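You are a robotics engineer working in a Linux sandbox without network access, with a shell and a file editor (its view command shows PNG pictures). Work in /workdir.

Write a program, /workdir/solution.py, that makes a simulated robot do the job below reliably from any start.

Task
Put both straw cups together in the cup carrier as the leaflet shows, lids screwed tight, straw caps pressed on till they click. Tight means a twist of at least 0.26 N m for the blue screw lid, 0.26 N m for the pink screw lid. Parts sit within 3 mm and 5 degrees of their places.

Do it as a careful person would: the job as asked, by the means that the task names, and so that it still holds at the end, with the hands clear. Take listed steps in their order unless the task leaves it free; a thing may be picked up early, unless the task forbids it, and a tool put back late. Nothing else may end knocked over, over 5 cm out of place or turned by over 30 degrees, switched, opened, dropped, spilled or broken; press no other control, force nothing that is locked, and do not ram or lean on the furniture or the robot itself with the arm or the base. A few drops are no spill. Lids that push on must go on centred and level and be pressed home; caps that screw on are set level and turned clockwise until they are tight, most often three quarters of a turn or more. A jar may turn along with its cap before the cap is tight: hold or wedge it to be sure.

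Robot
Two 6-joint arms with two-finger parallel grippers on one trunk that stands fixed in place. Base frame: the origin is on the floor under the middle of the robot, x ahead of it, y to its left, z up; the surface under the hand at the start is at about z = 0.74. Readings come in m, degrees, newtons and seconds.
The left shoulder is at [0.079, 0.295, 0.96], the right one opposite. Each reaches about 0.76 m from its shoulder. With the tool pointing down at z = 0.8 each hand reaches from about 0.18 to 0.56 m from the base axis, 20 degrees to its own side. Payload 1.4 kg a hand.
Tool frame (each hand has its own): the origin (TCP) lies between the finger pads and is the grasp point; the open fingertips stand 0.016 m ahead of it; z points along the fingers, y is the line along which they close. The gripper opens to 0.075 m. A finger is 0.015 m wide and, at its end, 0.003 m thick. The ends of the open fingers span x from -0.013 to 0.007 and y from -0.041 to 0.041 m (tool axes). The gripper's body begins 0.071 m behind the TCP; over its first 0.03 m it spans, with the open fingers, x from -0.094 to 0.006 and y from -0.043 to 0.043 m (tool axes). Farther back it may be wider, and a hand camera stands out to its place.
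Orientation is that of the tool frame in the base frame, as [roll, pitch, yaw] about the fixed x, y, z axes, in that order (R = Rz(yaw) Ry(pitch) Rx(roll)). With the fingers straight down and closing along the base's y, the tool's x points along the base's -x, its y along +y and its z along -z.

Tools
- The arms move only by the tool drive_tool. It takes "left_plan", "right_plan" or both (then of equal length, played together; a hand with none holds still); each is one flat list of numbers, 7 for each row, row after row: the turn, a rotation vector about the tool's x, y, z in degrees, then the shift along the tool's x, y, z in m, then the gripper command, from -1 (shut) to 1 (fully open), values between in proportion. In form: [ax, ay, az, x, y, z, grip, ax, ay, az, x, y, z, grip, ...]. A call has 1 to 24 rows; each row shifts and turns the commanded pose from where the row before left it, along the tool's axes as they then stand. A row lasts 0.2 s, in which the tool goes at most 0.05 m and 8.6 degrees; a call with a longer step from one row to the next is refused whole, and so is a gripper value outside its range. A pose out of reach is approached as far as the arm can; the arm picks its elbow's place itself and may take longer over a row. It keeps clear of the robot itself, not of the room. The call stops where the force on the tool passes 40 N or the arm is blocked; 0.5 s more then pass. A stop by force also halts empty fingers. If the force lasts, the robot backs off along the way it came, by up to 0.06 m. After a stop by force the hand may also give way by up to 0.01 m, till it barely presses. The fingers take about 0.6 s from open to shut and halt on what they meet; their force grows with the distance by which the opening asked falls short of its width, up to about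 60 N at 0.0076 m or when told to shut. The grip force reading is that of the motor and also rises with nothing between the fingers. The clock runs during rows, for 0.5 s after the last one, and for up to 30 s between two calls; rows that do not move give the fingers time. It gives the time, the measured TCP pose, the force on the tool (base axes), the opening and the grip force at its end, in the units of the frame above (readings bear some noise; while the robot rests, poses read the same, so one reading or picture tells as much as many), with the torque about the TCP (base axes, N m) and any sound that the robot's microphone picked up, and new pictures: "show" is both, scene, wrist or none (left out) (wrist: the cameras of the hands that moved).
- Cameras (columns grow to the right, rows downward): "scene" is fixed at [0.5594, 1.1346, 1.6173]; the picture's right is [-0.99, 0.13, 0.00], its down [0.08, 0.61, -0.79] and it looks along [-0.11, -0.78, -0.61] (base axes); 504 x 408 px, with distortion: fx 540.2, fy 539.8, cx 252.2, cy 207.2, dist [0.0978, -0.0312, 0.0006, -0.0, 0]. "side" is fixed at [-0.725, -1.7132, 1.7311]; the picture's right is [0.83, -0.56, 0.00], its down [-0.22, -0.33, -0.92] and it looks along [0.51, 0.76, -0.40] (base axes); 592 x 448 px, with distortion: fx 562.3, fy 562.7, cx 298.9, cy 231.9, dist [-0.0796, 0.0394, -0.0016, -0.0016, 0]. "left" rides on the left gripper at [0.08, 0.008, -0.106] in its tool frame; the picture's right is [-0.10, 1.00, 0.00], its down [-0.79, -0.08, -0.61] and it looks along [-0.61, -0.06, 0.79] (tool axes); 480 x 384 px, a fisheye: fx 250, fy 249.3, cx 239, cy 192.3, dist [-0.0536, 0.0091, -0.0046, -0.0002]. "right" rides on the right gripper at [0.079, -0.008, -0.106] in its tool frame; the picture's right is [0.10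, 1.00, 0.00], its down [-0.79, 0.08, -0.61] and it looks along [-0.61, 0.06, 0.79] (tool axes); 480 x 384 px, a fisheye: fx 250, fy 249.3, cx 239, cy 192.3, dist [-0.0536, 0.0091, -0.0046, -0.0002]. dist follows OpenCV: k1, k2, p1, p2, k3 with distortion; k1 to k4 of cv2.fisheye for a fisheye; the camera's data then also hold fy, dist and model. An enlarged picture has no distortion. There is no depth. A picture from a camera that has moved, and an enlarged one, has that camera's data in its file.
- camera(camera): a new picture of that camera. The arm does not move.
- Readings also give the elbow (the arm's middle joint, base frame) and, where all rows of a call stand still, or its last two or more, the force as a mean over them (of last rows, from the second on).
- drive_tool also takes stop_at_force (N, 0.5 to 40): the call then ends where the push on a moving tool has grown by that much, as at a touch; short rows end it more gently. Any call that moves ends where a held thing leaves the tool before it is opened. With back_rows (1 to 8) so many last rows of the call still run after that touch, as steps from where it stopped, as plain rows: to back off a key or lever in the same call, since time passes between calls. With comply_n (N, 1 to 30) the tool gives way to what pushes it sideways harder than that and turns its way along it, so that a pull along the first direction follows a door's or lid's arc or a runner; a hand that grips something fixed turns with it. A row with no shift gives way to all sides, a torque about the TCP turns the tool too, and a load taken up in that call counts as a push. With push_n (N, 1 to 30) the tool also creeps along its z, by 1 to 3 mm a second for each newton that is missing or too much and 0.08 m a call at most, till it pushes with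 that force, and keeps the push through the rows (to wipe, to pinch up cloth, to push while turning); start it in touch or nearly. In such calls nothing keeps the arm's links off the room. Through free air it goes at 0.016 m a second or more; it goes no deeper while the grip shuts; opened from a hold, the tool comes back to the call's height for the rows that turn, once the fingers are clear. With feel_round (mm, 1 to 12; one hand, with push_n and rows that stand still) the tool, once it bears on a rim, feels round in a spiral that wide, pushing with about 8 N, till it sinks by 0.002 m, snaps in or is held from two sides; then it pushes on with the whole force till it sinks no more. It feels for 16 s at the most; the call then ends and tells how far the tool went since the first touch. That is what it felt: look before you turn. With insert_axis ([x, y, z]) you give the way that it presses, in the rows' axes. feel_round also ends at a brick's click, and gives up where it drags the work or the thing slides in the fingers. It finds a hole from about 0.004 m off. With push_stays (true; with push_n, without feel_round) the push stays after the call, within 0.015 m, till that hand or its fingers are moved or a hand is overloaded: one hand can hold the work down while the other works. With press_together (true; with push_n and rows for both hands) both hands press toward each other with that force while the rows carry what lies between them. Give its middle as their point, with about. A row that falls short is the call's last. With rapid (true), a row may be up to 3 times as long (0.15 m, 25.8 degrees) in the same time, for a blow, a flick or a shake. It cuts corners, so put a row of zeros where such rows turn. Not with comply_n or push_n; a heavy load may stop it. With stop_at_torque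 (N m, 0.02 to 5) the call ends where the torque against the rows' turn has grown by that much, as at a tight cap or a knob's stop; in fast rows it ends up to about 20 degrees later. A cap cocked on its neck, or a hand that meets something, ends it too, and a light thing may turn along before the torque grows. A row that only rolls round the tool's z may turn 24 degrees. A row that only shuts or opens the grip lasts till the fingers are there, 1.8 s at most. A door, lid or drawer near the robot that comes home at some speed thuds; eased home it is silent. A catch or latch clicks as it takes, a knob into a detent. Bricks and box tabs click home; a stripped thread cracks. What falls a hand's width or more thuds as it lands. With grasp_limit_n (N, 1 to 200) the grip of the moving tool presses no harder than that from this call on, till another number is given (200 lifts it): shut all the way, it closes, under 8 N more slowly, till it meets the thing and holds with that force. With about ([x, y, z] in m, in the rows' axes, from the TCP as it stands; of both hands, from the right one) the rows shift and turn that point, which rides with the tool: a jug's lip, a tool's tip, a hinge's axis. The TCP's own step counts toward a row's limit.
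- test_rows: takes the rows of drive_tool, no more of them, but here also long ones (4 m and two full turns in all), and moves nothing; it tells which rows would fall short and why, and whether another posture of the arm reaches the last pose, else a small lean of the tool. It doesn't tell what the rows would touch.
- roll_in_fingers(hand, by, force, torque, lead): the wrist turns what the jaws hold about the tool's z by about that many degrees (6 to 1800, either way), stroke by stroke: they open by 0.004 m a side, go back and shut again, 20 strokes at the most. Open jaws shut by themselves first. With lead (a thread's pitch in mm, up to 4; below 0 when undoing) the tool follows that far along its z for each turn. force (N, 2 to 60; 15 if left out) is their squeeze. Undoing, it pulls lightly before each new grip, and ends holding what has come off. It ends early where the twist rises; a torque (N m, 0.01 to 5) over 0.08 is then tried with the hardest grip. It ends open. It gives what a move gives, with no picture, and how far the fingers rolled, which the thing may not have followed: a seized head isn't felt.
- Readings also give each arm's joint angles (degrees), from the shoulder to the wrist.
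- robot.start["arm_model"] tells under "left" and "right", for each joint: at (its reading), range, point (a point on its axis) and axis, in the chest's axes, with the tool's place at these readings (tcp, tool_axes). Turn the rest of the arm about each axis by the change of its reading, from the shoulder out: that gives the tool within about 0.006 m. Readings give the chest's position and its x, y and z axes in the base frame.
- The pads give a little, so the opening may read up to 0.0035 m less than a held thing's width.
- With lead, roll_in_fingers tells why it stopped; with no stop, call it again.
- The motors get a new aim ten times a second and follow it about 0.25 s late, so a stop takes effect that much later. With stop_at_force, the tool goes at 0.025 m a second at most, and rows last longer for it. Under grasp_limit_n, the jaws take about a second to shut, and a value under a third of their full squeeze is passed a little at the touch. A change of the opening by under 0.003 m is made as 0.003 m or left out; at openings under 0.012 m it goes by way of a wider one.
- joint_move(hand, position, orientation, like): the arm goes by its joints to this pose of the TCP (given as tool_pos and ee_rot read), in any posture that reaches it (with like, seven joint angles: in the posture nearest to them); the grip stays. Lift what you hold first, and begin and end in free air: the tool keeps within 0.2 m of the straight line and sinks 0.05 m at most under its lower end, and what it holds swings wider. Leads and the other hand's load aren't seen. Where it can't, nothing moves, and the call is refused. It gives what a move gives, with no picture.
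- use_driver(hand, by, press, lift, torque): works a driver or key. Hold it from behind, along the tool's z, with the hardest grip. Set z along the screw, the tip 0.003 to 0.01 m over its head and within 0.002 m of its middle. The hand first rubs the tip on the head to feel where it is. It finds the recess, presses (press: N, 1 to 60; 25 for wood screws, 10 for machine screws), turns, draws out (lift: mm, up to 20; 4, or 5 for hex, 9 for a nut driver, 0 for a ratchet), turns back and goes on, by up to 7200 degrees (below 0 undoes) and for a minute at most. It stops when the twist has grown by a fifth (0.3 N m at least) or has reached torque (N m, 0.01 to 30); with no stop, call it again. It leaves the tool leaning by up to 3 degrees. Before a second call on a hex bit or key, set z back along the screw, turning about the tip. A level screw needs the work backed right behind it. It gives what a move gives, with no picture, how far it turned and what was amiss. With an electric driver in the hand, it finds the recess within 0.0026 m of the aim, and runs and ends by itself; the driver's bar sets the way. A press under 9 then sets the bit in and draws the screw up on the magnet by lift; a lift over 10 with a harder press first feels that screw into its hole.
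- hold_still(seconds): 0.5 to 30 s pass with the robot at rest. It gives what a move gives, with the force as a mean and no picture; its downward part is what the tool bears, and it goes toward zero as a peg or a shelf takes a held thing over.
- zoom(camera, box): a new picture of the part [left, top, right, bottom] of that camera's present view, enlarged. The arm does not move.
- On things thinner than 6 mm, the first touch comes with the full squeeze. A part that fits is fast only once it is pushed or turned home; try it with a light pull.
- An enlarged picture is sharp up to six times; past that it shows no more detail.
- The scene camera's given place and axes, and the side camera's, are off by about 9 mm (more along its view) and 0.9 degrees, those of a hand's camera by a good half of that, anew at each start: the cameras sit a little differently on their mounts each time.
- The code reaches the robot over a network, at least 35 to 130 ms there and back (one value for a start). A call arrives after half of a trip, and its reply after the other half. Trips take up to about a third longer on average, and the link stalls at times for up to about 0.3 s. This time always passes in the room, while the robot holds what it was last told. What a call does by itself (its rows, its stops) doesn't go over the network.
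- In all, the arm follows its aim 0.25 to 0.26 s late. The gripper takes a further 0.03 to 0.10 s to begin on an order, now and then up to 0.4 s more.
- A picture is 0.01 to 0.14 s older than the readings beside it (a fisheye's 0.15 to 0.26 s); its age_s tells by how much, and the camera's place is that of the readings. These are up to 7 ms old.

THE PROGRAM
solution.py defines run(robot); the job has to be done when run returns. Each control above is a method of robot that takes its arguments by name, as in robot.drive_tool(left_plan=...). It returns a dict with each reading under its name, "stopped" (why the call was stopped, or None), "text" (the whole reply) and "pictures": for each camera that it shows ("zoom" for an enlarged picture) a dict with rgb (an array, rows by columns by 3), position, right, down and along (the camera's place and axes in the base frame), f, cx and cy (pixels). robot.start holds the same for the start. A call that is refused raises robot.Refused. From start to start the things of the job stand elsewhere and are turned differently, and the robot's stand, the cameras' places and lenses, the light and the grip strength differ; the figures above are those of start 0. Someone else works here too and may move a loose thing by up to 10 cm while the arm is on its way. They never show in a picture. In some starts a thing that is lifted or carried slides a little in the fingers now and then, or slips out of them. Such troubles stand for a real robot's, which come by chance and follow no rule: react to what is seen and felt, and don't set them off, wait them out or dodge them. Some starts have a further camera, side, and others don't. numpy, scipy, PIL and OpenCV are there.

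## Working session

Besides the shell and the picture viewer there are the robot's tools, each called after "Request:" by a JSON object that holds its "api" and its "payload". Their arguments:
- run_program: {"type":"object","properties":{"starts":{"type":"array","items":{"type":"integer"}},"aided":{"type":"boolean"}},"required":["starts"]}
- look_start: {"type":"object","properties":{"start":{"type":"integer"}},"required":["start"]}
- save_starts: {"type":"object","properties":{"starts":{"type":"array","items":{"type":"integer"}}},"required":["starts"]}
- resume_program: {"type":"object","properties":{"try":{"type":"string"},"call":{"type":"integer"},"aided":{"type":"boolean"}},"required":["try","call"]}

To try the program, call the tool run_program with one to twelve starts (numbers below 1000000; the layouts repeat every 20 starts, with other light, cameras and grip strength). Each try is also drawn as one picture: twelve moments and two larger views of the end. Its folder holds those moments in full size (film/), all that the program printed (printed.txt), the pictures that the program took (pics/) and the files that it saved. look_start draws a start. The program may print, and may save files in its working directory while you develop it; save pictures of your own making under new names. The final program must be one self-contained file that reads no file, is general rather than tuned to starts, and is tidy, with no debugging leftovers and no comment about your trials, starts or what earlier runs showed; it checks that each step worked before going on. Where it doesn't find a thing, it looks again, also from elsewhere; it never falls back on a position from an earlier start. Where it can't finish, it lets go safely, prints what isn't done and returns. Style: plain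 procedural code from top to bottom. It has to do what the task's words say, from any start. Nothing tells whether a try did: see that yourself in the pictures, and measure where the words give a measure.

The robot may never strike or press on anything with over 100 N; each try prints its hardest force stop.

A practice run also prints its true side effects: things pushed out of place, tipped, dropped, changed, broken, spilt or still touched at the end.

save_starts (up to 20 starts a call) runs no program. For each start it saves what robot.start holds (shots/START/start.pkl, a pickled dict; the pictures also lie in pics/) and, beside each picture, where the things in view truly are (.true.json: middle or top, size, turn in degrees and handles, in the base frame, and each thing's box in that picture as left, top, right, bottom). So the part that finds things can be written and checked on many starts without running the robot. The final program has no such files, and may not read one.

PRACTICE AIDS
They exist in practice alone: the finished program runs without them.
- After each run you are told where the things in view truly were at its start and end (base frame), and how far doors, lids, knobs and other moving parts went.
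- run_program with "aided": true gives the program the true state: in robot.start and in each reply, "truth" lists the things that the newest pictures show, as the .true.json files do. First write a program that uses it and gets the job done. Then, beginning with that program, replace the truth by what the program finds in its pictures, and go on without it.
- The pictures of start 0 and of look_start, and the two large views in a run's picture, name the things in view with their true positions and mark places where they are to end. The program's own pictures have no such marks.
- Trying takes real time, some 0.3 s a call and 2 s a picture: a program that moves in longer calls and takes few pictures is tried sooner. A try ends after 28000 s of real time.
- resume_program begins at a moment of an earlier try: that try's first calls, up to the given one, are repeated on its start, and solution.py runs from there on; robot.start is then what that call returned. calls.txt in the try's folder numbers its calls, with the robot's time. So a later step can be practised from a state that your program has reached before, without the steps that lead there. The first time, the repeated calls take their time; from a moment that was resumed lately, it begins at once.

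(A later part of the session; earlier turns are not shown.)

View /workdir/v/s.jpg

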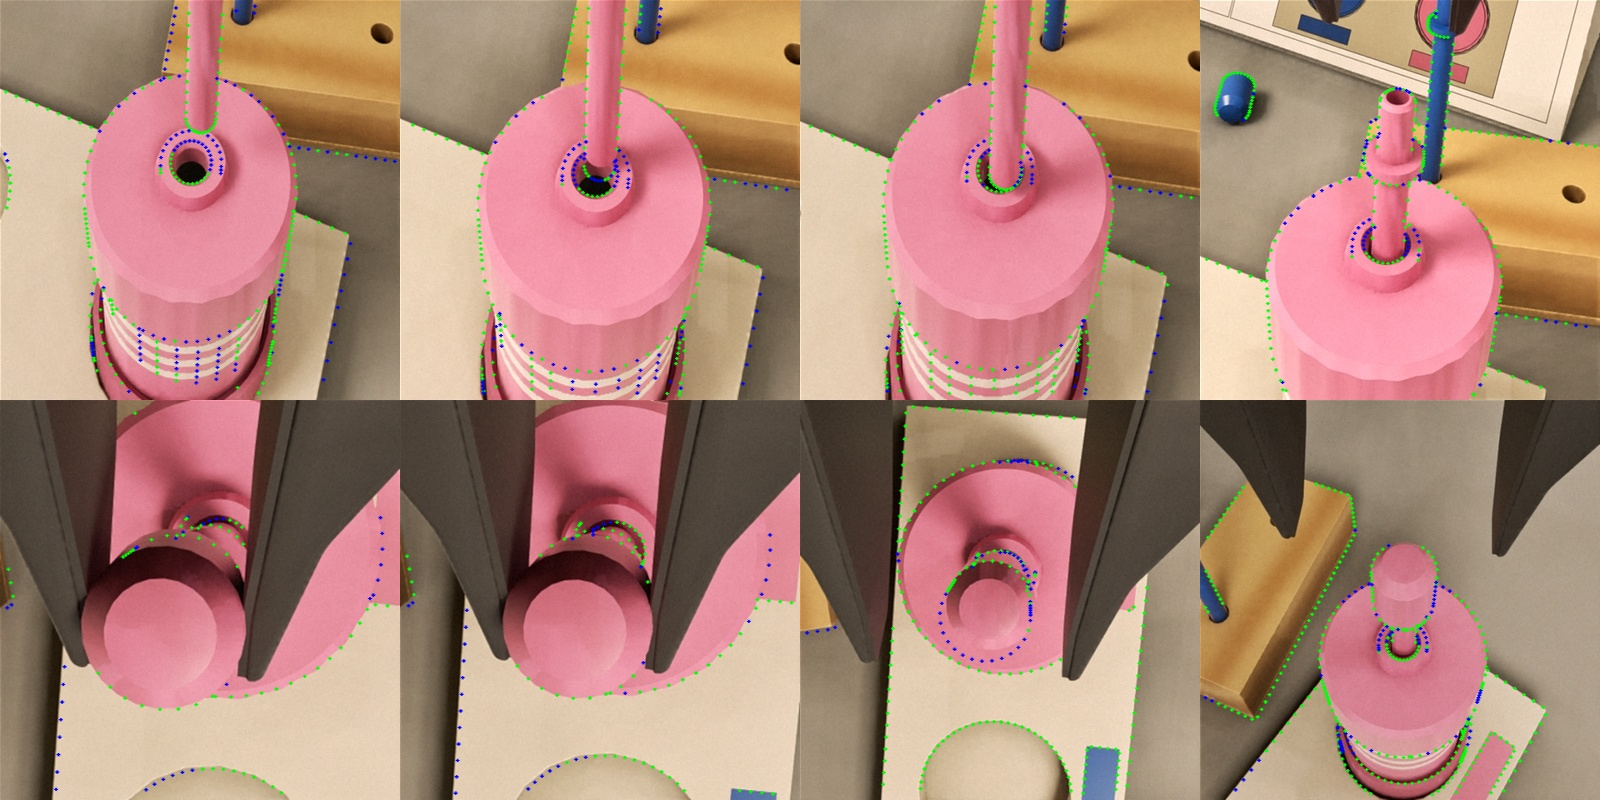

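```bash
cd /workdir; ls; ls src dev; wc -l src/*.py; cat src/a_base.py
```

```text
__pycache__
all.txt
dev
pics
runs
shots
solution.py
src
start0
v
dev:
ba.pkl
cam.py
common.py
e1.py
e10.py
e11.py
e12.py
e2.py
e3.py
e4.py
e5.py
e6.py
e7.py
e8.py
e9.py
fit0.py
hook.py
kin.py
load.py
mk.sh
mont.py
stops.pkl
t1.py
t10.py
t11.py
t12.py
t13.py
t14.py
t15.py
t16.py
t17.py
t18.py
t19.py
t2.py
t20.py
t21.py
t22.py
t23.py
t24.py
t25.py
t26.py
t27.py
t28.py
t29.py
t3.py
t4.py
t5.py
t6.py
t7.py
t8.py
t9.py
x.py

src:
a_base.py
b_vision.py
c_motion.py
d_look.py
e_find.py
f_plan.py
g_skills.py
  215 src/a_base.py
  410 src/b_vision.py
  270 src/c_motion.py
  112 src/d_look.py
  166 src/e_find.py
  150 src/f_plan.py
  144 src/g_skills.py
 1467 total
"""Put two straw cups together in their carrier.

The hand cameras find the parts by fitting their known outlines. The same fit tells where
each hand truly is, so the arms' errors are learnt on the way. Lengths are in metres (shape
tables in millimetres), angles in degrees unless a rotation vector holds them.
"""
import cv2
import numpy as np
from scipy.linalg import block_diag
from scipy.spatial.distance import cdist
from scipy.spatial.transform import Rotation

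TABLE = 0.74
UP = np.array([0.0, 0.0, 1.0])
HANDS = ("left", "right")
COLOURS = ("blue", "pink")

things = {}
arms = {}
errors = {}


class Trouble(Exception):
    """A step did not work out."""


# ---------------------------------------------------------------- geometry

def rot(vector):
    return cv2.Rodrigues(np.asarray(vector, float))[0]


def rotvec(R):
    return Rotation.from_matrix(R).as_rotvec()


def about(axis, degrees):
    return rot(np.radians(degrees) * np.eye(3)["xyz".index(axis)])


def unit(v):
    return v / (np.linalg.norm(v, axis=-1, keepdims=True) + 1e-12)


def skew(v):
    return np.array([[0, -v[2], v[1]], [v[2], 0, -v[0]], [-v[1], v[0], 0]])


def angle(a, b):
    return np.degrees(np.arccos(np.clip(unit(a) @ unit(b), -1, 1)))


def swing(a, b):
    """The shortest turn that takes direction a to direction b."""
    return rot(unit(np.cross(a, b)) * np.radians(angle(a, b)))


def compose(a, b):
    return a[0] + a[1] @ b[0], a[1] @ b[1]


def inverse(a):
    return -a[1].T @ a[0], a[1].T


def shifted(pose, by):
    return pose[0] + by, pose[1]


def twisted(pose, twist):
    return pose[0] + twist[3:], rot(twist[:3]) @ pose[1]


def twist_between(a, b):
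    return np.r_[rotvec(b[1] @ a[1].T), b[0] - a[0]]


# ---------------------------------------------------------------- the arms' kinematics

SIDE = {"left": 1, "right": -1}
FINGERS_DOWN = np.diag([-1.0, 1.0, -1.0])
WRIST_TO_TCP = np.array([-0.044, 0.0, -0.1663])
JOINT_LOW = np.array([-140.0, -88, 2, -88, -88, -118])
JOINT_HIGH = np.array([140.0, 118, 175, 88, 88, 118])


def arm_base(hand):
    return np.array([0.06, 0.3 * SIDE[hand], 0.96])


def chain(hand, q):
    """A point on each joint's axis, the axes, and the tool's pose."""
    base = arm_base(hand)
    R1 = about("z", q[0])
    shoulder = base + 0.02 * R1[:, 0]
    elbow = shoulder + 0.264 * (R1 @ about("y", q[1]))[:, 2]
    forearm_end = elbow + R1 @ about("y", q[1] + q[2] - 90) @ [0.245, 0, 0.06]
    R4 = R1 @ about("y", q[1] + q[2] + q[3] - 180)
    wrist = forearm_end - 0.074 * R4[:, 2]
    R6 = R4 @ about("x", q[4]) @ about("z", q[5])
    points = np.array([base, shoulder, elbow, forearm_end, wrist, wrist])
    axes = np.array([UP, R1[:, 1], R1[:, 1], R1[:, 1], R4[:, 0], R6[:, 2]])
    return points, axes, (wrist + R6 @ WRIST_TO_TCP, R6 @ FINGERS_DOWN)


def tool_at(hand, q):
    return chain(hand, q)[2]


def jacobian(hand, q):
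    points, axes, (tcp, _) = chain(hand, q)
    return np.vstack([axes.T, np.cross(axes, tcp - points).T])


def joints_for(hand, pose):
    """The joint angles for a tool pose; out of reach, the elbow's is beyond its range."""
    G = pose[1] @ FINGERS_DOWN
    w = pose[0] - G @ WRIST_TO_TCP - arm_base(hand)
    turn = np.degrees(np.arctan2(w[1], w[0]))
    M = about("z", -turn) @ G
    pitch = np.arctan2(M[0, 2], M[2, 2])
    lean, roll = -np.arcsin(np.clip(M[1, 2], -1, 1)), np.arctan2(M[1, 0], M[1, 1])
    out, up = np.hypot(w[0], w[1]) - 0.02 + 0.074 * np.sin(pitch), w[2] + 0.074 * np.cos(pitch)
    span, upper, fore = np.hypot(out, up), 0.264, np.hypot(0.245, 0.06)
    bend = np.arccos(np.clip((span ** 2 - upper ** 2 - fore ** 2) / (2 * upper * fore), -1, 1))
    lift = np.arctan2(out, up) - np.arctan2(fore * np.sin(bend), upper + fore * np.cos(bend))
    lift, bend, pitch, lean, roll = np.degrees([lift, bend, pitch, lean, roll])
    elbow = bend + 13.76
    q = np.array([turn, lift, elbow, pitch - lift - elbow + 180, lean, roll])
    if span > upper + fore:
        q[2] = 1 - 1000 * (span - upper - fore)
    return q


def joint_room(q):
    """Degrees to the nearest joint limit; a nearly straight elbow counts as one."""
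    return min((q - JOINT_LOW).min(), (JOINT_HIGH - q).min(), (q[2] - 24) / 2)


# ---------------------------------------------------------------- where the hands truly are
# The true pose differs from the read one by a twist. That twist is a Gaussian process over
# the postures: offsets and slow drifts of the joints, their play, and errors of the mounts.

JOINT_OFFSET = np.radians([1.0, 1.0, 1.2, 2.0, 2.0, 3.0])
JOINT_DRIFT = np.radians([0.3, 0.4, 0.4, 0.5, 0.5, 0.5])
JOINT_PLAY = np.radians([0.15, 0.12, 0.12, 0.2, 0.2, 0.25])
MOUNT_ERROR = np.r_[np.radians([0.7, 0.7, 0.7]), 0.003, 0.003, 0.003]
TOOL_ERROR = np.r_[np.radians([0.7, 0.7, 0.7]), 0.001, 0.001, 0.001]
LOOSE_ERROR = np.r_[np.radians([0.3, 0.3, 0.3]), 0.001, 0.001, 0.001]
MAP_ERROR = np.r_[0, 0, np.radians(3), 0.02, 0.02, 0.005]


def posture(hand, q):
    """What the error process needs to know about a posture."""
    tcp, R = tool_at(hand, q)

    def lever(point):
        return np.block([[np.eye(3), np.zeros((3, 3))], [-skew(tcp - point), np.eye(3)]])

    J = jacobian(hand, q)
    fixed = np.hstack([J * JOINT_OFFSET, lever(arm_base(hand)) * MOUNT_ERROR,
                       np.kron(np.eye(2), R) * TOOL_ERROR])
    return dict(hand=hand, q=q, J=J, fixed=fixed, map=lever([0.45, 0, TABLE]) * MAP_ERROR,
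                travel=arms[hand]["travel"] + abs(q - arms[hand]["q"]))


def covariance(rows, columns):
    def stack(postures, key):
        return np.array([p[key] for p in postures])

    def outer(key, weight=None):
        a, b = stack(rows, key), stack(columns, key)
        if weight is None:
            return np.einsum("aik,bjk->aibj", a, b)
        return np.einsum("aik,abk,bjk->aibj", a, weight, b)

    apart = stack(rows, "q")[:, None] - stack(columns, "q")
    near = np.exp(-0.5 * ((apart / 45) ** 2).sum(2))
    moved = abs(stack(rows, "travel")[:, None] - stack(columns, "travel"))
    joints = near[..., None] * JOINT_DRIFT ** 2 + np.exp(-moved / 6) * JOINT_PLAY ** 2
    own = outer("fixed") + outer("J", joints) + np.einsum("ab,ij->aibj", near, np.diag(LOOSE_ERROR ** 2))
    same = stack(rows, "hand")[:, None] == stack(columns, "hand")
    return (own * same[:, None, :, None] + outer("map")).reshape(6 * len(rows), -1)


def learn(fixes):
    """Take in fixes: postures with the information on their twist, and that times the twist (evidence)."""
    fixes = (errors.get("fixes", []) + fixes)[-80:]
    known = block_diag(*[fix["information"] for fix in fixes])
    gain = np.linalg.inv(np.eye(len(known)) + known @ covariance(fixes, fixes))
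    errors.update(fixes=fixes, weights=gain @ np.concatenate([fix["evidence"] for fix in fixes]), certainty=gain @ known)


def errors_at(postures):
    """The expected twists from the read poses to the true ones, and their covariance."""
    prior = covariance(postures, postures)
    if not errors:
        return np.zeros((len(postures), 6)), prior
    link = covariance(postures, errors["fixes"])
    return (link @ errors["weights"]).reshape(-1, 6), prior - link @ errors["certainty"] @ link.T


def true_pose(hand, q=None):
    q = arms[hand]["q"] if q is None else q
    return twisted(tool_at(hand, q), errors_at([posture(hand, q)])[0][0])


def true_joints(hand, pose):
    """The joint readings at which the tool truly has this pose."""
    q = joints_for(hand, pose)
    for _ in range(2):
        q = joints_for(hand, twisted(pose, -errors_at([posture(hand, q)])[0][0]))
    return q
```

```bash
cd /workdir; cat src/b_vision.py
```

```text
# ---------------------------------------------------------------- shapes (mm)
# Round parts: the outer profile as (radius, height), from the bottom up, and rings marked on
# them as (radius, height, face, which side is the brighter or coloured one).

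PROFILE = {
    "bumper": [(28.6, 0), (29.55, 1.5), (29.55, 32)],
    "cup": [(24.3, 0), (26, 1.5), (26, 82), (24.2, 82), (24.2, 94)],
    "basket": [(19, 0), (19, 69.6), (23.5, 69.6), (23.5, 79)],
    "lid": [(29, 0), (29, 22), (27.3, 24.5), (8.2, 24.5), (8.2, 30)],
    "straw": [(3.9, 0), (3.9, 111.5), (6.7, 111.5), (6.7, 114.5), (3.9, 114.5), (3.9, 129), (3.4, 130)],
    "cap": [(9, 0), (9, 19), (5.3, 24)],
}
RINGS = {
    "bumper": [(26.35, 32, "top", 1)],
    "cup": [(20.45, 94, "top", 1)],
    "basket": [(17, 79, "top", 1)],
    "lid": [(5.5, 30, "top", 1)],
    "straw": [],
    "cap": [(4.5, 0, "bottom", 1)],
}
STRIPES = (47.9, 52.4, 56.9, 61.4, 65.9, 70.4)
CARRIER = (100, 49, 16.6)
POCKET = (52, 3, 30.5)
LABEL = (24, -44.7, -32)
STAND = (60, 30, 40)
LEAFLET = (210, 300, 30)
LEAFLET_DISC = (64, 137.5, 52, 21)
EXTENT = {"bumper": 0.034, "cup": 0.054, "basket": 0.046, "lid": 0.033, "straw": 0.066, "cap": 0.016,
          "carrier": 0.113, "stand": 0.075, "leaflet": 0.37}
CHANNEL = {"blue": 0, "pink": 1, "white": 2, "wood": 3}

# A finger, as (x, y beyond half the opening, z) in the tool frame.
FINGER_EDGE = [(7.3, 7.3, -14.4), (7.6, 1.85, 13.6), (5.8, 0.2, 15.4), (-5.5, 0.0, 14.6), (-33.1, 0.9, -17.3)]
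FINGER_BASE = [(4, 4, -56), (7, 25, -45), (7, 31, -66), (6, 7, -70), (-60, 5, -62), (-60, 31, -66)]
CAMERA_AT = np.array([0.0795, 0.0078, -0.1055])
FAINT_GRAIN = 0.0004

edge_cache = {}


def ring(radius, height, middle=(0, 0)):
    """Points on a level circle, and the radial directions there."""
    turn = np.linspace(0, 2 * np.pi, int(max(28, 2.2 * radius)), endpoint=False)
    radial = np.c_[np.cos(turn), np.sin(turn), 0 * turn]
    return radius * radial + [*middle, height], radial


def samples(points, along, inward, channel, face, other=None, grain=1):
    """Edge samples. With two faces they count where the outline runs, else where the face shows.

    Fine edges have a grain (m): they count only in a close fit, and where a pixel is smaller than that.
    """
    columns = [points, along, inward, face, face if other is None else other]
    flags = [channel, other is not None, grain]
    return np.hstack([np.broadcast_to(c, points.shape) for c in columns] + [np.tile(flags, (len(points), 1))])


def rectangle(x0, x1, y0, y1, height, channel, spacing, sign=1):
    corners = np.array([(x0, y0, height), (x1, y0, height), (x1, y1, height), (x0, y1, height)], float)
    sides = []
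    for a, b in zip(corners, np.roll(corners, -1, 0)):
        count = int(max(3, np.linalg.norm(b - a) / spacing))
        points = a + np.outer((np.arange(count) + 0.5) / count, b - a)
        sides.append(samples(points, unit(b - a), sign * np.cross(UP, unit(b - a)), channel, UP))
    return sides


def fixed_edges(kind, colour):
    """The edges of a thing that stay in place whichever way it is seen."""
    channel, light, edges = CHANNEL[colour], CHANNEL["white"], []
    if kind == "carrier":
        x, y, top = CARRIER
        edges += rectangle(-x, x, -y, y, top, light, 5)
        for name, middle in zip(COLOURS, (-POCKET[0], POCKET[0])):
            points, radial = ring(POCKET[2], top, (middle, POCKET[1]))
            edges.append(samples(points, np.cross(UP, radial), radial, light, UP, grain=0.002))
            edges += rectangle(middle - LABEL[0], middle + LABEL[0], *LABEL[1:], top, CHANNEL[name], 3)
    elif kind == "stand":
        x, y, top = STAND
        for height, face in ((top, UP), (0, -UP)):
            for side in rectangle(-x, x, -y, y, height, channel, 4):
                edges.append(samples(side[:, :3], side[:, 3:6], side[:, 6:9] - face, channel, face, -side[:, 6:9]))
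        for corner in np.array([(x, y, 0), (-x, y, 0), (x, -y, 0), (-x, -y, 0)]):
            points = corner + np.outer(np.linspace(3, top - 3, 8), UP)
            edges.append(samples(points, UP, -np.sign(corner), channel, *np.diag(np.sign(corner))[:2]))
    elif kind == "leaflet":
        for name, middle in zip(COLOURS, LEAFLET_DISC):
            points, radial = ring(LEAFLET_DISC[3], 0, (middle, LEAFLET_DISC[2]))
            edges.append(samples(points, np.cross(UP, radial), -radial, CHANNEL[name], UP))
            edges += rectangle(middle - 17, middle + 17, 18.5, 27.5, 0, CHANNEL[name], 4)
        edges += rectangle(30, 171.5, 15.5, 84.5, 0, light, 5, sign=-1)
    else:
        corners = np.array([(0, 0)] + PROFILE[kind] + [(0, PROFILE[kind][-1][1])], float)
        runs = unit(np.diff(corners, axis=0))
        for (radius, height), before, after in zip(corners[1:-1], runs[:-1], runs[1:]):
            if before[0] * after[1] - before[1] * after[0] > 0:
                points, radial = ring(radius, height)
                a, b = (run[1] * radial - run[0] * UP for run in (before, after))
                edges.append(samples(points, np.cross(UP, radial), -a - b, channel, a, b))
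        for radius, height, face, sign in RINGS[kind]:
            points, radial = ring(radius, height)
            edges.append(samples(points, np.cross(UP, radial), sign * radial, light, UP if face == "top" else -UP))
        for i, height in enumerate(STRIPES if kind == "cup" else ()):
            points, radial = ring(PROFILE["cup"][1][0], height)
            edges.append(samples(points, np.cross(UP, radial), UP if i % 2 else -UP, channel, radial, grain=0.0005)[::2])
    return np.vstack(edges)


def edges_of(thing, eye):
    """A thing's edges as seen from a point: places, directions, inward vectors, channels, outline flags, grains."""
    kind, (p, R) = thing["kind"], thing["pose"]
    key = kind, thing["colour"]
    if key not in edge_cache:
        edge_cache[key] = fixed_edges(*key)
    edges, eye = edge_cache[key], 1000 * R.T @ (eye - p)
    view = unit(eye - edges[:, :3])
    a, b = (view * edges[:, 9:12]).sum(1), (view * edges[:, 12:15]).sum(1)
    edges = [edges[np.where(edges[:, 16] > 0, a * b < 0, a > 0.2)]]
    profile = PROFILE.get(kind, [])
    for (radius, low), (radius_above, high) in zip(profile, profile[1:]):
        if radius == radius_above and np.hypot(*eye[:2]) > 1.3 * radius:
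            count = int(max(3, min(high - low, 60) / 2.5))
            heights = low + (high - low) * (np.arange(count) + 0.5) / count
            for sign in (-1, 1):
                turn = np.arctan2(eye[1], eye[0]) + sign * np.arccos(radius / np.hypot(*eye[:2]))
                radial = np.array([np.cos(turn), np.sin(turn), 0])
                edges.append(samples(radius * radial + np.outer(heights, UP), UP, -radial,
                                     CHANNEL[thing["colour"]], radial, radial))
    edges = np.vstack(edges)
    return (p + edges[:, :3] @ (thing.get("squeeze", np.eye(3)) @ R).T / 1000, edges[:, 3:6] @ R.T,
            edges[:, 6:9] @ R.T, edges[:, 15].astype(int), edges[:, 16] > 0, edges[:, 17])


def solids(kind):
    """A thing as cylinders (radius, low, high) or as one box (low corner, high corner)."""
    if kind in PROFILE:
        profile = PROFILE[kind]
        return [((r0 + r1) / 2000, z0 / 1000, z1 / 1000)
                for (r0, z0), (r1, z1) in zip(profile, profile[1:]) if z1 > z0]
    if kind == "leaflet":
        return [(np.array([-LEAFLET[0], 0, -6]) / 1000, np.array([LEAFLET[0], LEAFLET[1], 0]) / 1000)]
    size = np.array(CARRIER if kind == "carrier" else STAND) / 1000
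    return [(size * [-1, -1, 0], size)]


def middle(thing):
    kind = thing["kind"]
    return thing["pose"][0] + thing["pose"][1][:, 2] * (PROFILE[kind][-1][1] / 2000 if kind in PROFILE else 0.008)


def hidden(points, eye, among):
    """Which points have one of these things between them and the eye."""
    covered, sights, skin = np.zeros(len(points), bool), unit(points - eye), 0.0005
    for thing in among:
        toward = middle(thing) - eye
        near = np.flatnonzero(sights @ toward > np.sqrt(max(0, toward @ toward - EXTENT[thing["kind"]] ** 2)))
        if not len(near):
            continue
        p, R = thing["pose"]
        R = np.linalg.solve(thing["squeeze"], R) if "squeeze" in thing else R
        start, ray = (points[near] - p) @ R, (eye - points[near]) @ R + 1e-9
        for solid in solids(thing["kind"]):
            if len(solid) == 2:
                a, b = (solid[0] + skin - start) / ray, (solid[1] - skin - start) / ray
                enter, leave = np.minimum(a, b).max(1), np.maximum(a, b).min(1)
            else:
                radius, low, high = solid
                a, b = (low + skin / 2 - start[:, 2]) / ray[:, 2], (high - skin / 2 - start[:, 2]) / ray[:, 2]
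                run = (ray[:, :2] ** 2).sum(1)
                closest = -(start[:, :2] * ray[:, :2]).sum(1) / run
                half = np.sqrt(np.maximum(closest ** 2 - ((start[:, :2] ** 2).sum(1) - (radius - skin) ** 2) / run, 0))
                enter = np.maximum(np.minimum(a, b), closest - half)
                leave = np.minimum(np.maximum(a, b), closest + half)
            covered[near] |= np.minimum(leave, 1) > np.maximum(enter, 0) + 1e-6
    return covered


# ---------------------------------------------------------------- pictures

def nominal_mount(hand):
    s = SIDE[hand]
    return CAMERA_AT * [1, s, 1], about("z", 90 + 5.6 * s) @ about("x", -37.74)


def project(picture, points):
    """Pixels of points given in the camera's frame."""
    x, y, z = points.T
    if picture.get("model") == "fisheye":
        off = np.hypot(x, y) + 1e-12
        turn = np.minimum(np.arctan2(off, z), 1.6)
        scale = turn * np.polyval([*picture["dist"][::-1], 1], turn ** 2) / off
    else:
        scale = 1 / np.maximum(z, 1e-3)
    return np.c_[picture["f"] * x * scale + picture["cx"], picture.get("fy", picture["f"]) * y * scale + picture["cy"]]


def pixels(picture, camera, points):
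    return project(picture, (np.atleast_2d(points) - camera[0]) @ camera[1])


def on_level(picture, camera, at, height):
    """Where the rays through pixels of a fisheye picture meet a level plane."""
    x, y = (at[:, 0] - picture["cx"]) / picture["f"], (at[:, 1] - picture["cy"]) / picture["fy"]
    turn = off = np.hypot(x, y) + 1e-9
    for _ in range(5):
        turn = off / np.polyval([*picture["dist"][::-1], 1], turn ** 2)
    rays = np.c_[np.sin(turn) * x / off, np.sin(turn) * y / off, np.cos(turn)] @ camera[1].T
    return camera[0] + rays * (height - camera[0][2]) / np.minimum(rays[:, 2:], -1e-3)


def finger_points(outline, gap, side):
    return (np.array(outline) + [0, 500 * gap, 0]) * [1, side, 1] / 1000


def free_pixels(picture, mount, gap):
    """Where a picture shows neither the hand's own gripper nor the lens's dark corners."""
    height, width = picture["rgb"].shape[:2]
    free = np.full((height, width), 255, np.uint8)
    if picture.get("model") == "fisheye":
        v, u = np.mgrid[:height, :width]
        free[np.hypot(u - picture["cx"], v - picture["cy"]) > 236] = 0
    body = np.array([(x, y, z) for x in (0.008, -0.09) for y in (-0.05, 0, 0.05) for z in (-0.068, -0.13)])
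    parts = [body]
    for side in (-1, 1):
        edge, base = finger_points(FINGER_EDGE, gap, side), finger_points(FINGER_BASE, gap, side)
        parts += [edge, np.vstack([edge[[0, 3, 4]], base])]
    for part in parts:
        part = (part[:, None] + np.linspace(0, 1, 5)[:, None, None, None] * (part - part[:, None])).reshape(-1, 3)
        hull = cv2.convexHull(np.clip(pixels(picture, mount, part), -8000, 8000).astype(np.int32))
        cv2.fillConvexPoly(free, hull, 0)
    margin = 2 * int(1.5 + picture["f"] / 200) + 1
    return cv2.erode(free, np.ones((margin, margin), np.uint8), borderValue=0) > 0


def glare(rgb):
    """How near pixels are to being burnt out, from 0 to 1."""
    return np.clip((rgb.mean(-1) - 205) / 40, 0, 1)


def prepare(picture, hand, gap):
    """A picture with even colours and a mask of the pixels that show the room."""
    arm = arms[hand]
    image = cv2.GaussianBlur(picture["rgb"].astype(np.float32), (0, 0), 0.7 if picture["f"] < 400 else 1.1)
    return dict(picture, image=image * (1 + (arm["balance"] - 1) * (1 - glare(image))[..., None]),
                free=free_pixels(picture, arm["mount"], gap))


def tones(rgb):
    """How blue, how pink, how bright and how wood-coloured pixels are; a part's edge steps by about 1."""
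    r, g, b = np.moveaxis(rgb, -1, 0)
    total, washed = r + g + b + 30, 1 + 1.7 * glare(rgb)
    return np.stack([np.clip((b - r) / total / 0.25, 0, 1),
                     np.clip((r - g + np.minimum(b - g, 0)) / total / 0.09 * washed, 0, 1),
                     np.log(r + g + 20) / 0.22,
                     np.clip(np.minimum(r - b, 2.2 * (g - b)) / total / 0.28, 0, 1.5)], -1)


def find_edges(picture, at, inward, channel, faint, reach):
    """Along each line across an expected edge, the offset of the best step of the right kind.

    At a faint edge, which has its own colour behind it, any step in the shading will do.
    """
    offsets = np.arange(-np.ceil(reach) - 3, np.ceil(reach) + 3.1, 0.5)
    line = (at[:, None] + inward[:, None] * offsets[:, None]).astype(np.float32)
    rgb = cv2.remap(picture["image"], line[..., 0], line[..., 1], cv2.INTER_LINEAR, borderMode=cv2.BORDER_REPLICATE)
    free = cv2.remap(picture["free"].view(np.uint8), line[..., 0], line[..., 1], cv2.INTER_NEAREST)[:, 4:-4] > 0
    row = np.arange(len(at))
    tone = tones(rgb)[row, :, channel]
    change = rgb[:, 8:] - rgb[:, :-8]
    shading = np.linalg.norm(change, axis=2) / (np.linalg.norm(rgb[:, 4:-4], axis=2) + 40) / 0.07
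    step = np.clip(tone[:, 8:] - tone[:, :-8], np.minimum(shading, 0.8) * faint[:, None], 1.5)
    slope = ((rgb[:, 5:-3] - rgb[:, 3:-5]) * unit(change)).sum(2)
    offsets, peak = offsets[4:-4], np.zeros(step.shape, bool)
    peak[:, 1:-1] = (slope[:, 1:-1] >= slope[:, :-2]) & (slope[:, 1:-1] > np.maximum(slope[:, 2:], 1.5))
    score = peak * free * (step > 0.3) * step * np.exp(-0.5 * (offsets / reach) ** 2)
    best = np.clip(score.argmax(1), 1, len(offsets) - 2)
    before, top, after = (slope[row, best + k] for k in (-1, 0, 1))
    offset = offsets[best] + 0.25 * np.clip((before - after) / np.minimum(before - 2 * top + after, -1e-6), -1, 1)
    return offset, np.minimum(step[row, best], 1) * (score[row, best] > 0)


def measure(picture, camera, edges, reach):
    """Match edges in a picture: which are in view, their offsets and strengths, and d(offset)/d(point)."""
    points, along, inward, channel, faint = edges
    at = pixels(picture, camera, points)
    height, width = picture["free"].shape
    u, v = np.round(at).astype(int).T
    seen = picture["free"][np.clip(v, 0, height - 1), np.clip(u, 0, width - 1)]
    seen &= (points - camera[0]) @ camera[1][:, 2] > 0.02
    if not seen.any():
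        return seen, np.zeros(0), np.zeros(0), np.zeros((0, 3))
    at = at[seen]
    slopes = np.stack([pixels(picture, camera, points[seen] + d) - at for d in 1e-5 * np.eye(3)], 2) / 1e-5
    tangent = unit(np.einsum("nij,nj->ni", slopes, along[seen]))
    normal = np.c_[tangent[:, 1], -tangent[:, 0]]
    normal *= np.where(np.einsum("ni,nij,nj->n", normal, slopes, inward[seen]) < 0, -1, 1)[:, None]
    offset, strength = find_edges(picture, at, normal, channel[seen], faint[seen], reach)
    return seen, offset, strength, np.einsum("ni,nij->nj", normal, slopes)


def narrowing(widest):
    return [reach for reach in (22, 16, 12, 9, 7, 5, 4, 3, 2.5) if reach <= widest] + [2, 2]


def match(view, items, blockers, reach):
    """All matches of the items' edges in a view: points, owners, offsets, strengths and slopes."""
    camera = compose(view["tool"], view["mount"])
    parts = [edges_of(item, camera[0]) for item in items]
    owner = np.concatenate([np.full(len(part[0]), i) for i, part in enumerate(parts)])
    points, along, inward, channel, outline, grain = (np.concatenate(column) for column in zip(*parts))
    among, faint, found = [*items, *blockers], np.zeros(len(points), bool), []
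    clear = ~hidden(points, camera[0], among) & ((grain == 1) | (reach <= 3))
    for colour in {item["colour"] for item in items}:
        own = np.flatnonzero(clear & outline & (channel == CHANNEL[colour]))
        beyond = camera[0] + 3 * (points[own] - 0.0005 * unit(inward[own]) - camera[0])
        faint[own] = hidden(beyond, camera[0], [thing for thing in among if thing["colour"] == colour])
    grain = np.where(faint, FAINT_GRAIN, grain) / np.linalg.norm(points - camera[0], axis=1)
    for picture in view["pictures"]:
        zoom = max(1, picture["f"] / 250) ** (0.9 if reach > 3 else 0.6)
        use = np.flatnonzero(clear & (grain * picture["f"] > 1))
        seen, offset, strength, slope = measure(picture, camera, [a[use] for a in (points, along, inward, channel, faint)], reach * zoom)
        found.append((points[use[seen]], owner[use[seen]], offset / zoom, strength, slope / zoom))
    return [np.concatenate(column) for column in zip(*found)]


def fit(views, doubt, items, widest, blockers=()):
    """Fit the views' tool poses and the items' poses to the pictures, in place.

    doubt is the covariance of the tools about their "expected" poses. Each item is a thing with a covariance of its
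    own under "doubt"; a "held" one moves with the tool. The items get "shown" (edge samples in
    each view) and "fitting" (those of them that fit). Returns the covariance after the fit.
    """
    first = 6 * len(views)
    prior = block_diag(*[np.linalg.inv(block + 1e-12 * np.eye(len(block)))
                         for block in [doubt] + [item["doubt"] for item in items]])
    riding = np.array([bool(item.get("held")) for item in items])
    total = np.r_[np.ravel([twist_between(view["expected"], view["tool"]) for view in views]), np.zeros(6 * len(items))]
    for reach in narrowing(widest):
        pivots = np.array([item["pose"][0] + item["pose"][1][:, 2] * item.get("pivot", 0) for item in items])
        rows = []
        for v, view in enumerate(views):
            points, owner, offset, strength, slope = match(view, items, blockers, reach)
            J = np.zeros((len(points), len(prior)))
            J[:, 6 * v:6 * v + 6] = -np.c_[np.cross(points - view["tool"][0], slope), slope] * ~riding[owner, None]
            J[np.arange(len(points))[:, None], first + 6 * owner[:, None] + np.arange(6)] = np.c_[
                np.cross(points - pivots[owner], slope), slope]
            noise = (0.2 + 0.04 * reach) ** 2 + (0.0001 * np.linalg.norm(slope, axis=1)) ** 2
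            crowd = np.maximum(1, np.bincount(owner, minlength=len(items))[owner] / 30)
            rows.append((J, offset, strength / noise / crowd, owner * len(views) + v))
        J, offset, weight, group = (np.concatenate(column) for column in zip(*rows))
        step = np.zeros(len(prior))
        for width in (1, 0.6, 0.4, 0.3, 0.3):
            robust = weight / (1 + ((offset - J @ step) / (width * reach)) ** 2) ** 2
            information = J.T @ (J * robust[:, None]) + prior
            step = np.linalg.solve(information, J.T @ (robust * offset) - prior @ total)
        total += step
        before = views[0]["tool"]
        for view, twist in zip(views, step.reshape(-1, 6)):
            view["tool"] = twisted(view["tool"], twist)
        for item, pivot, twist, rides in zip(items, pivots, step[first:].reshape(-1, 6), riding):
            turn = rot(twist[:3])
            item["pose"] = pivot + twist[3:] + turn @ (item["pose"][0] - pivot), turn @ item["pose"][1]
            if rides:
                item["pose"] = compose(views[0]["tool"], compose(inverse(before), item["pose"]))
    fitting = (weight > 0) & (abs(offset - J @ step) < 1)
    for key, which in (("shown", group), ("fitting", group[fitting])):
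        for item, counts in zip(items, np.bincount(which, minlength=len(items) * len(views)).reshape(len(items), -1)):
            item[key] = counts
    return np.linalg.inv(information)


def support(item):
    return item["fitting"].sum() / max(1, item["shown"].sum())


def finger_edges(gap):
    rows = []
    for side in (-1, 1):
        corners = finger_points(FINGER_EDGE, gap, side)
        inside = corners[[0, 1, 3, 4]].mean(0)
        for a, b, count in zip(corners, corners[1:], (24, 6, 10, 24)):
            points = a + np.outer((np.arange(count) + 0.5) / count, b - a)
            rows.append(np.c_[points, np.tile(unit(b - a), (count, 1)), points - inside])
    rows = np.vstack(rows)
    return rows[:, :3], rows[:, 3:6], rows[:, 6:], np.full(len(rows), CHANNEL["white"]), np.zeros(len(rows), bool)


def calibrate_camera(hand, pictures, gap):
    """Find the camera's colour cast, and its true place on the hand from the open fingers."""
    mount = nominal_mount(hand)
    free = free_pixels(pictures[0], mount, gap)
    free[170:] = False
    grey = np.median(np.concatenate([picture["rgb"][free] for picture in pictures]), axis=0)
    arms[hand]["balance"] = (grey.mean() / grey).astype(np.float32)
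    brightest = np.max([picture["rgb"] for picture in pictures], axis=0).astype(np.float32)
    image = cv2.GaussianBlur(np.minimum(brightest, 0.8 * grey.mean()), (0, 0), 0.7)
    picture = dict(pictures[0], image=image, free=np.ones(free.shape, bool))
    edges, total = finger_edges(gap), np.zeros(6)
    prior = np.diag(np.r_[np.radians([0.35] * 3), [0.004] * 3] ** -2.0)
    for reach in narrowing(16):
        seen, offset, strength, slope = measure(picture, mount, edges, reach)
        J, step = -np.c_[np.cross(edges[0][seen] - mount[0], slope), slope], np.zeros(6)
        for width in (1, 0.6, 0.4, 0.3):
            weight = strength / (1 + ((offset - J @ step) / (width * reach)) ** 2) / (0.25 * reach) ** 2
            step = np.linalg.solve(J.T @ (J * weight[:, None]) + prior, J.T @ (weight * offset) - prior @ total)
        mount, total = twisted(mount, step), total + step
    arms[hand]["mount"] = mount
    return np.mean((strength > 0) & (abs(offset) < 1))
```

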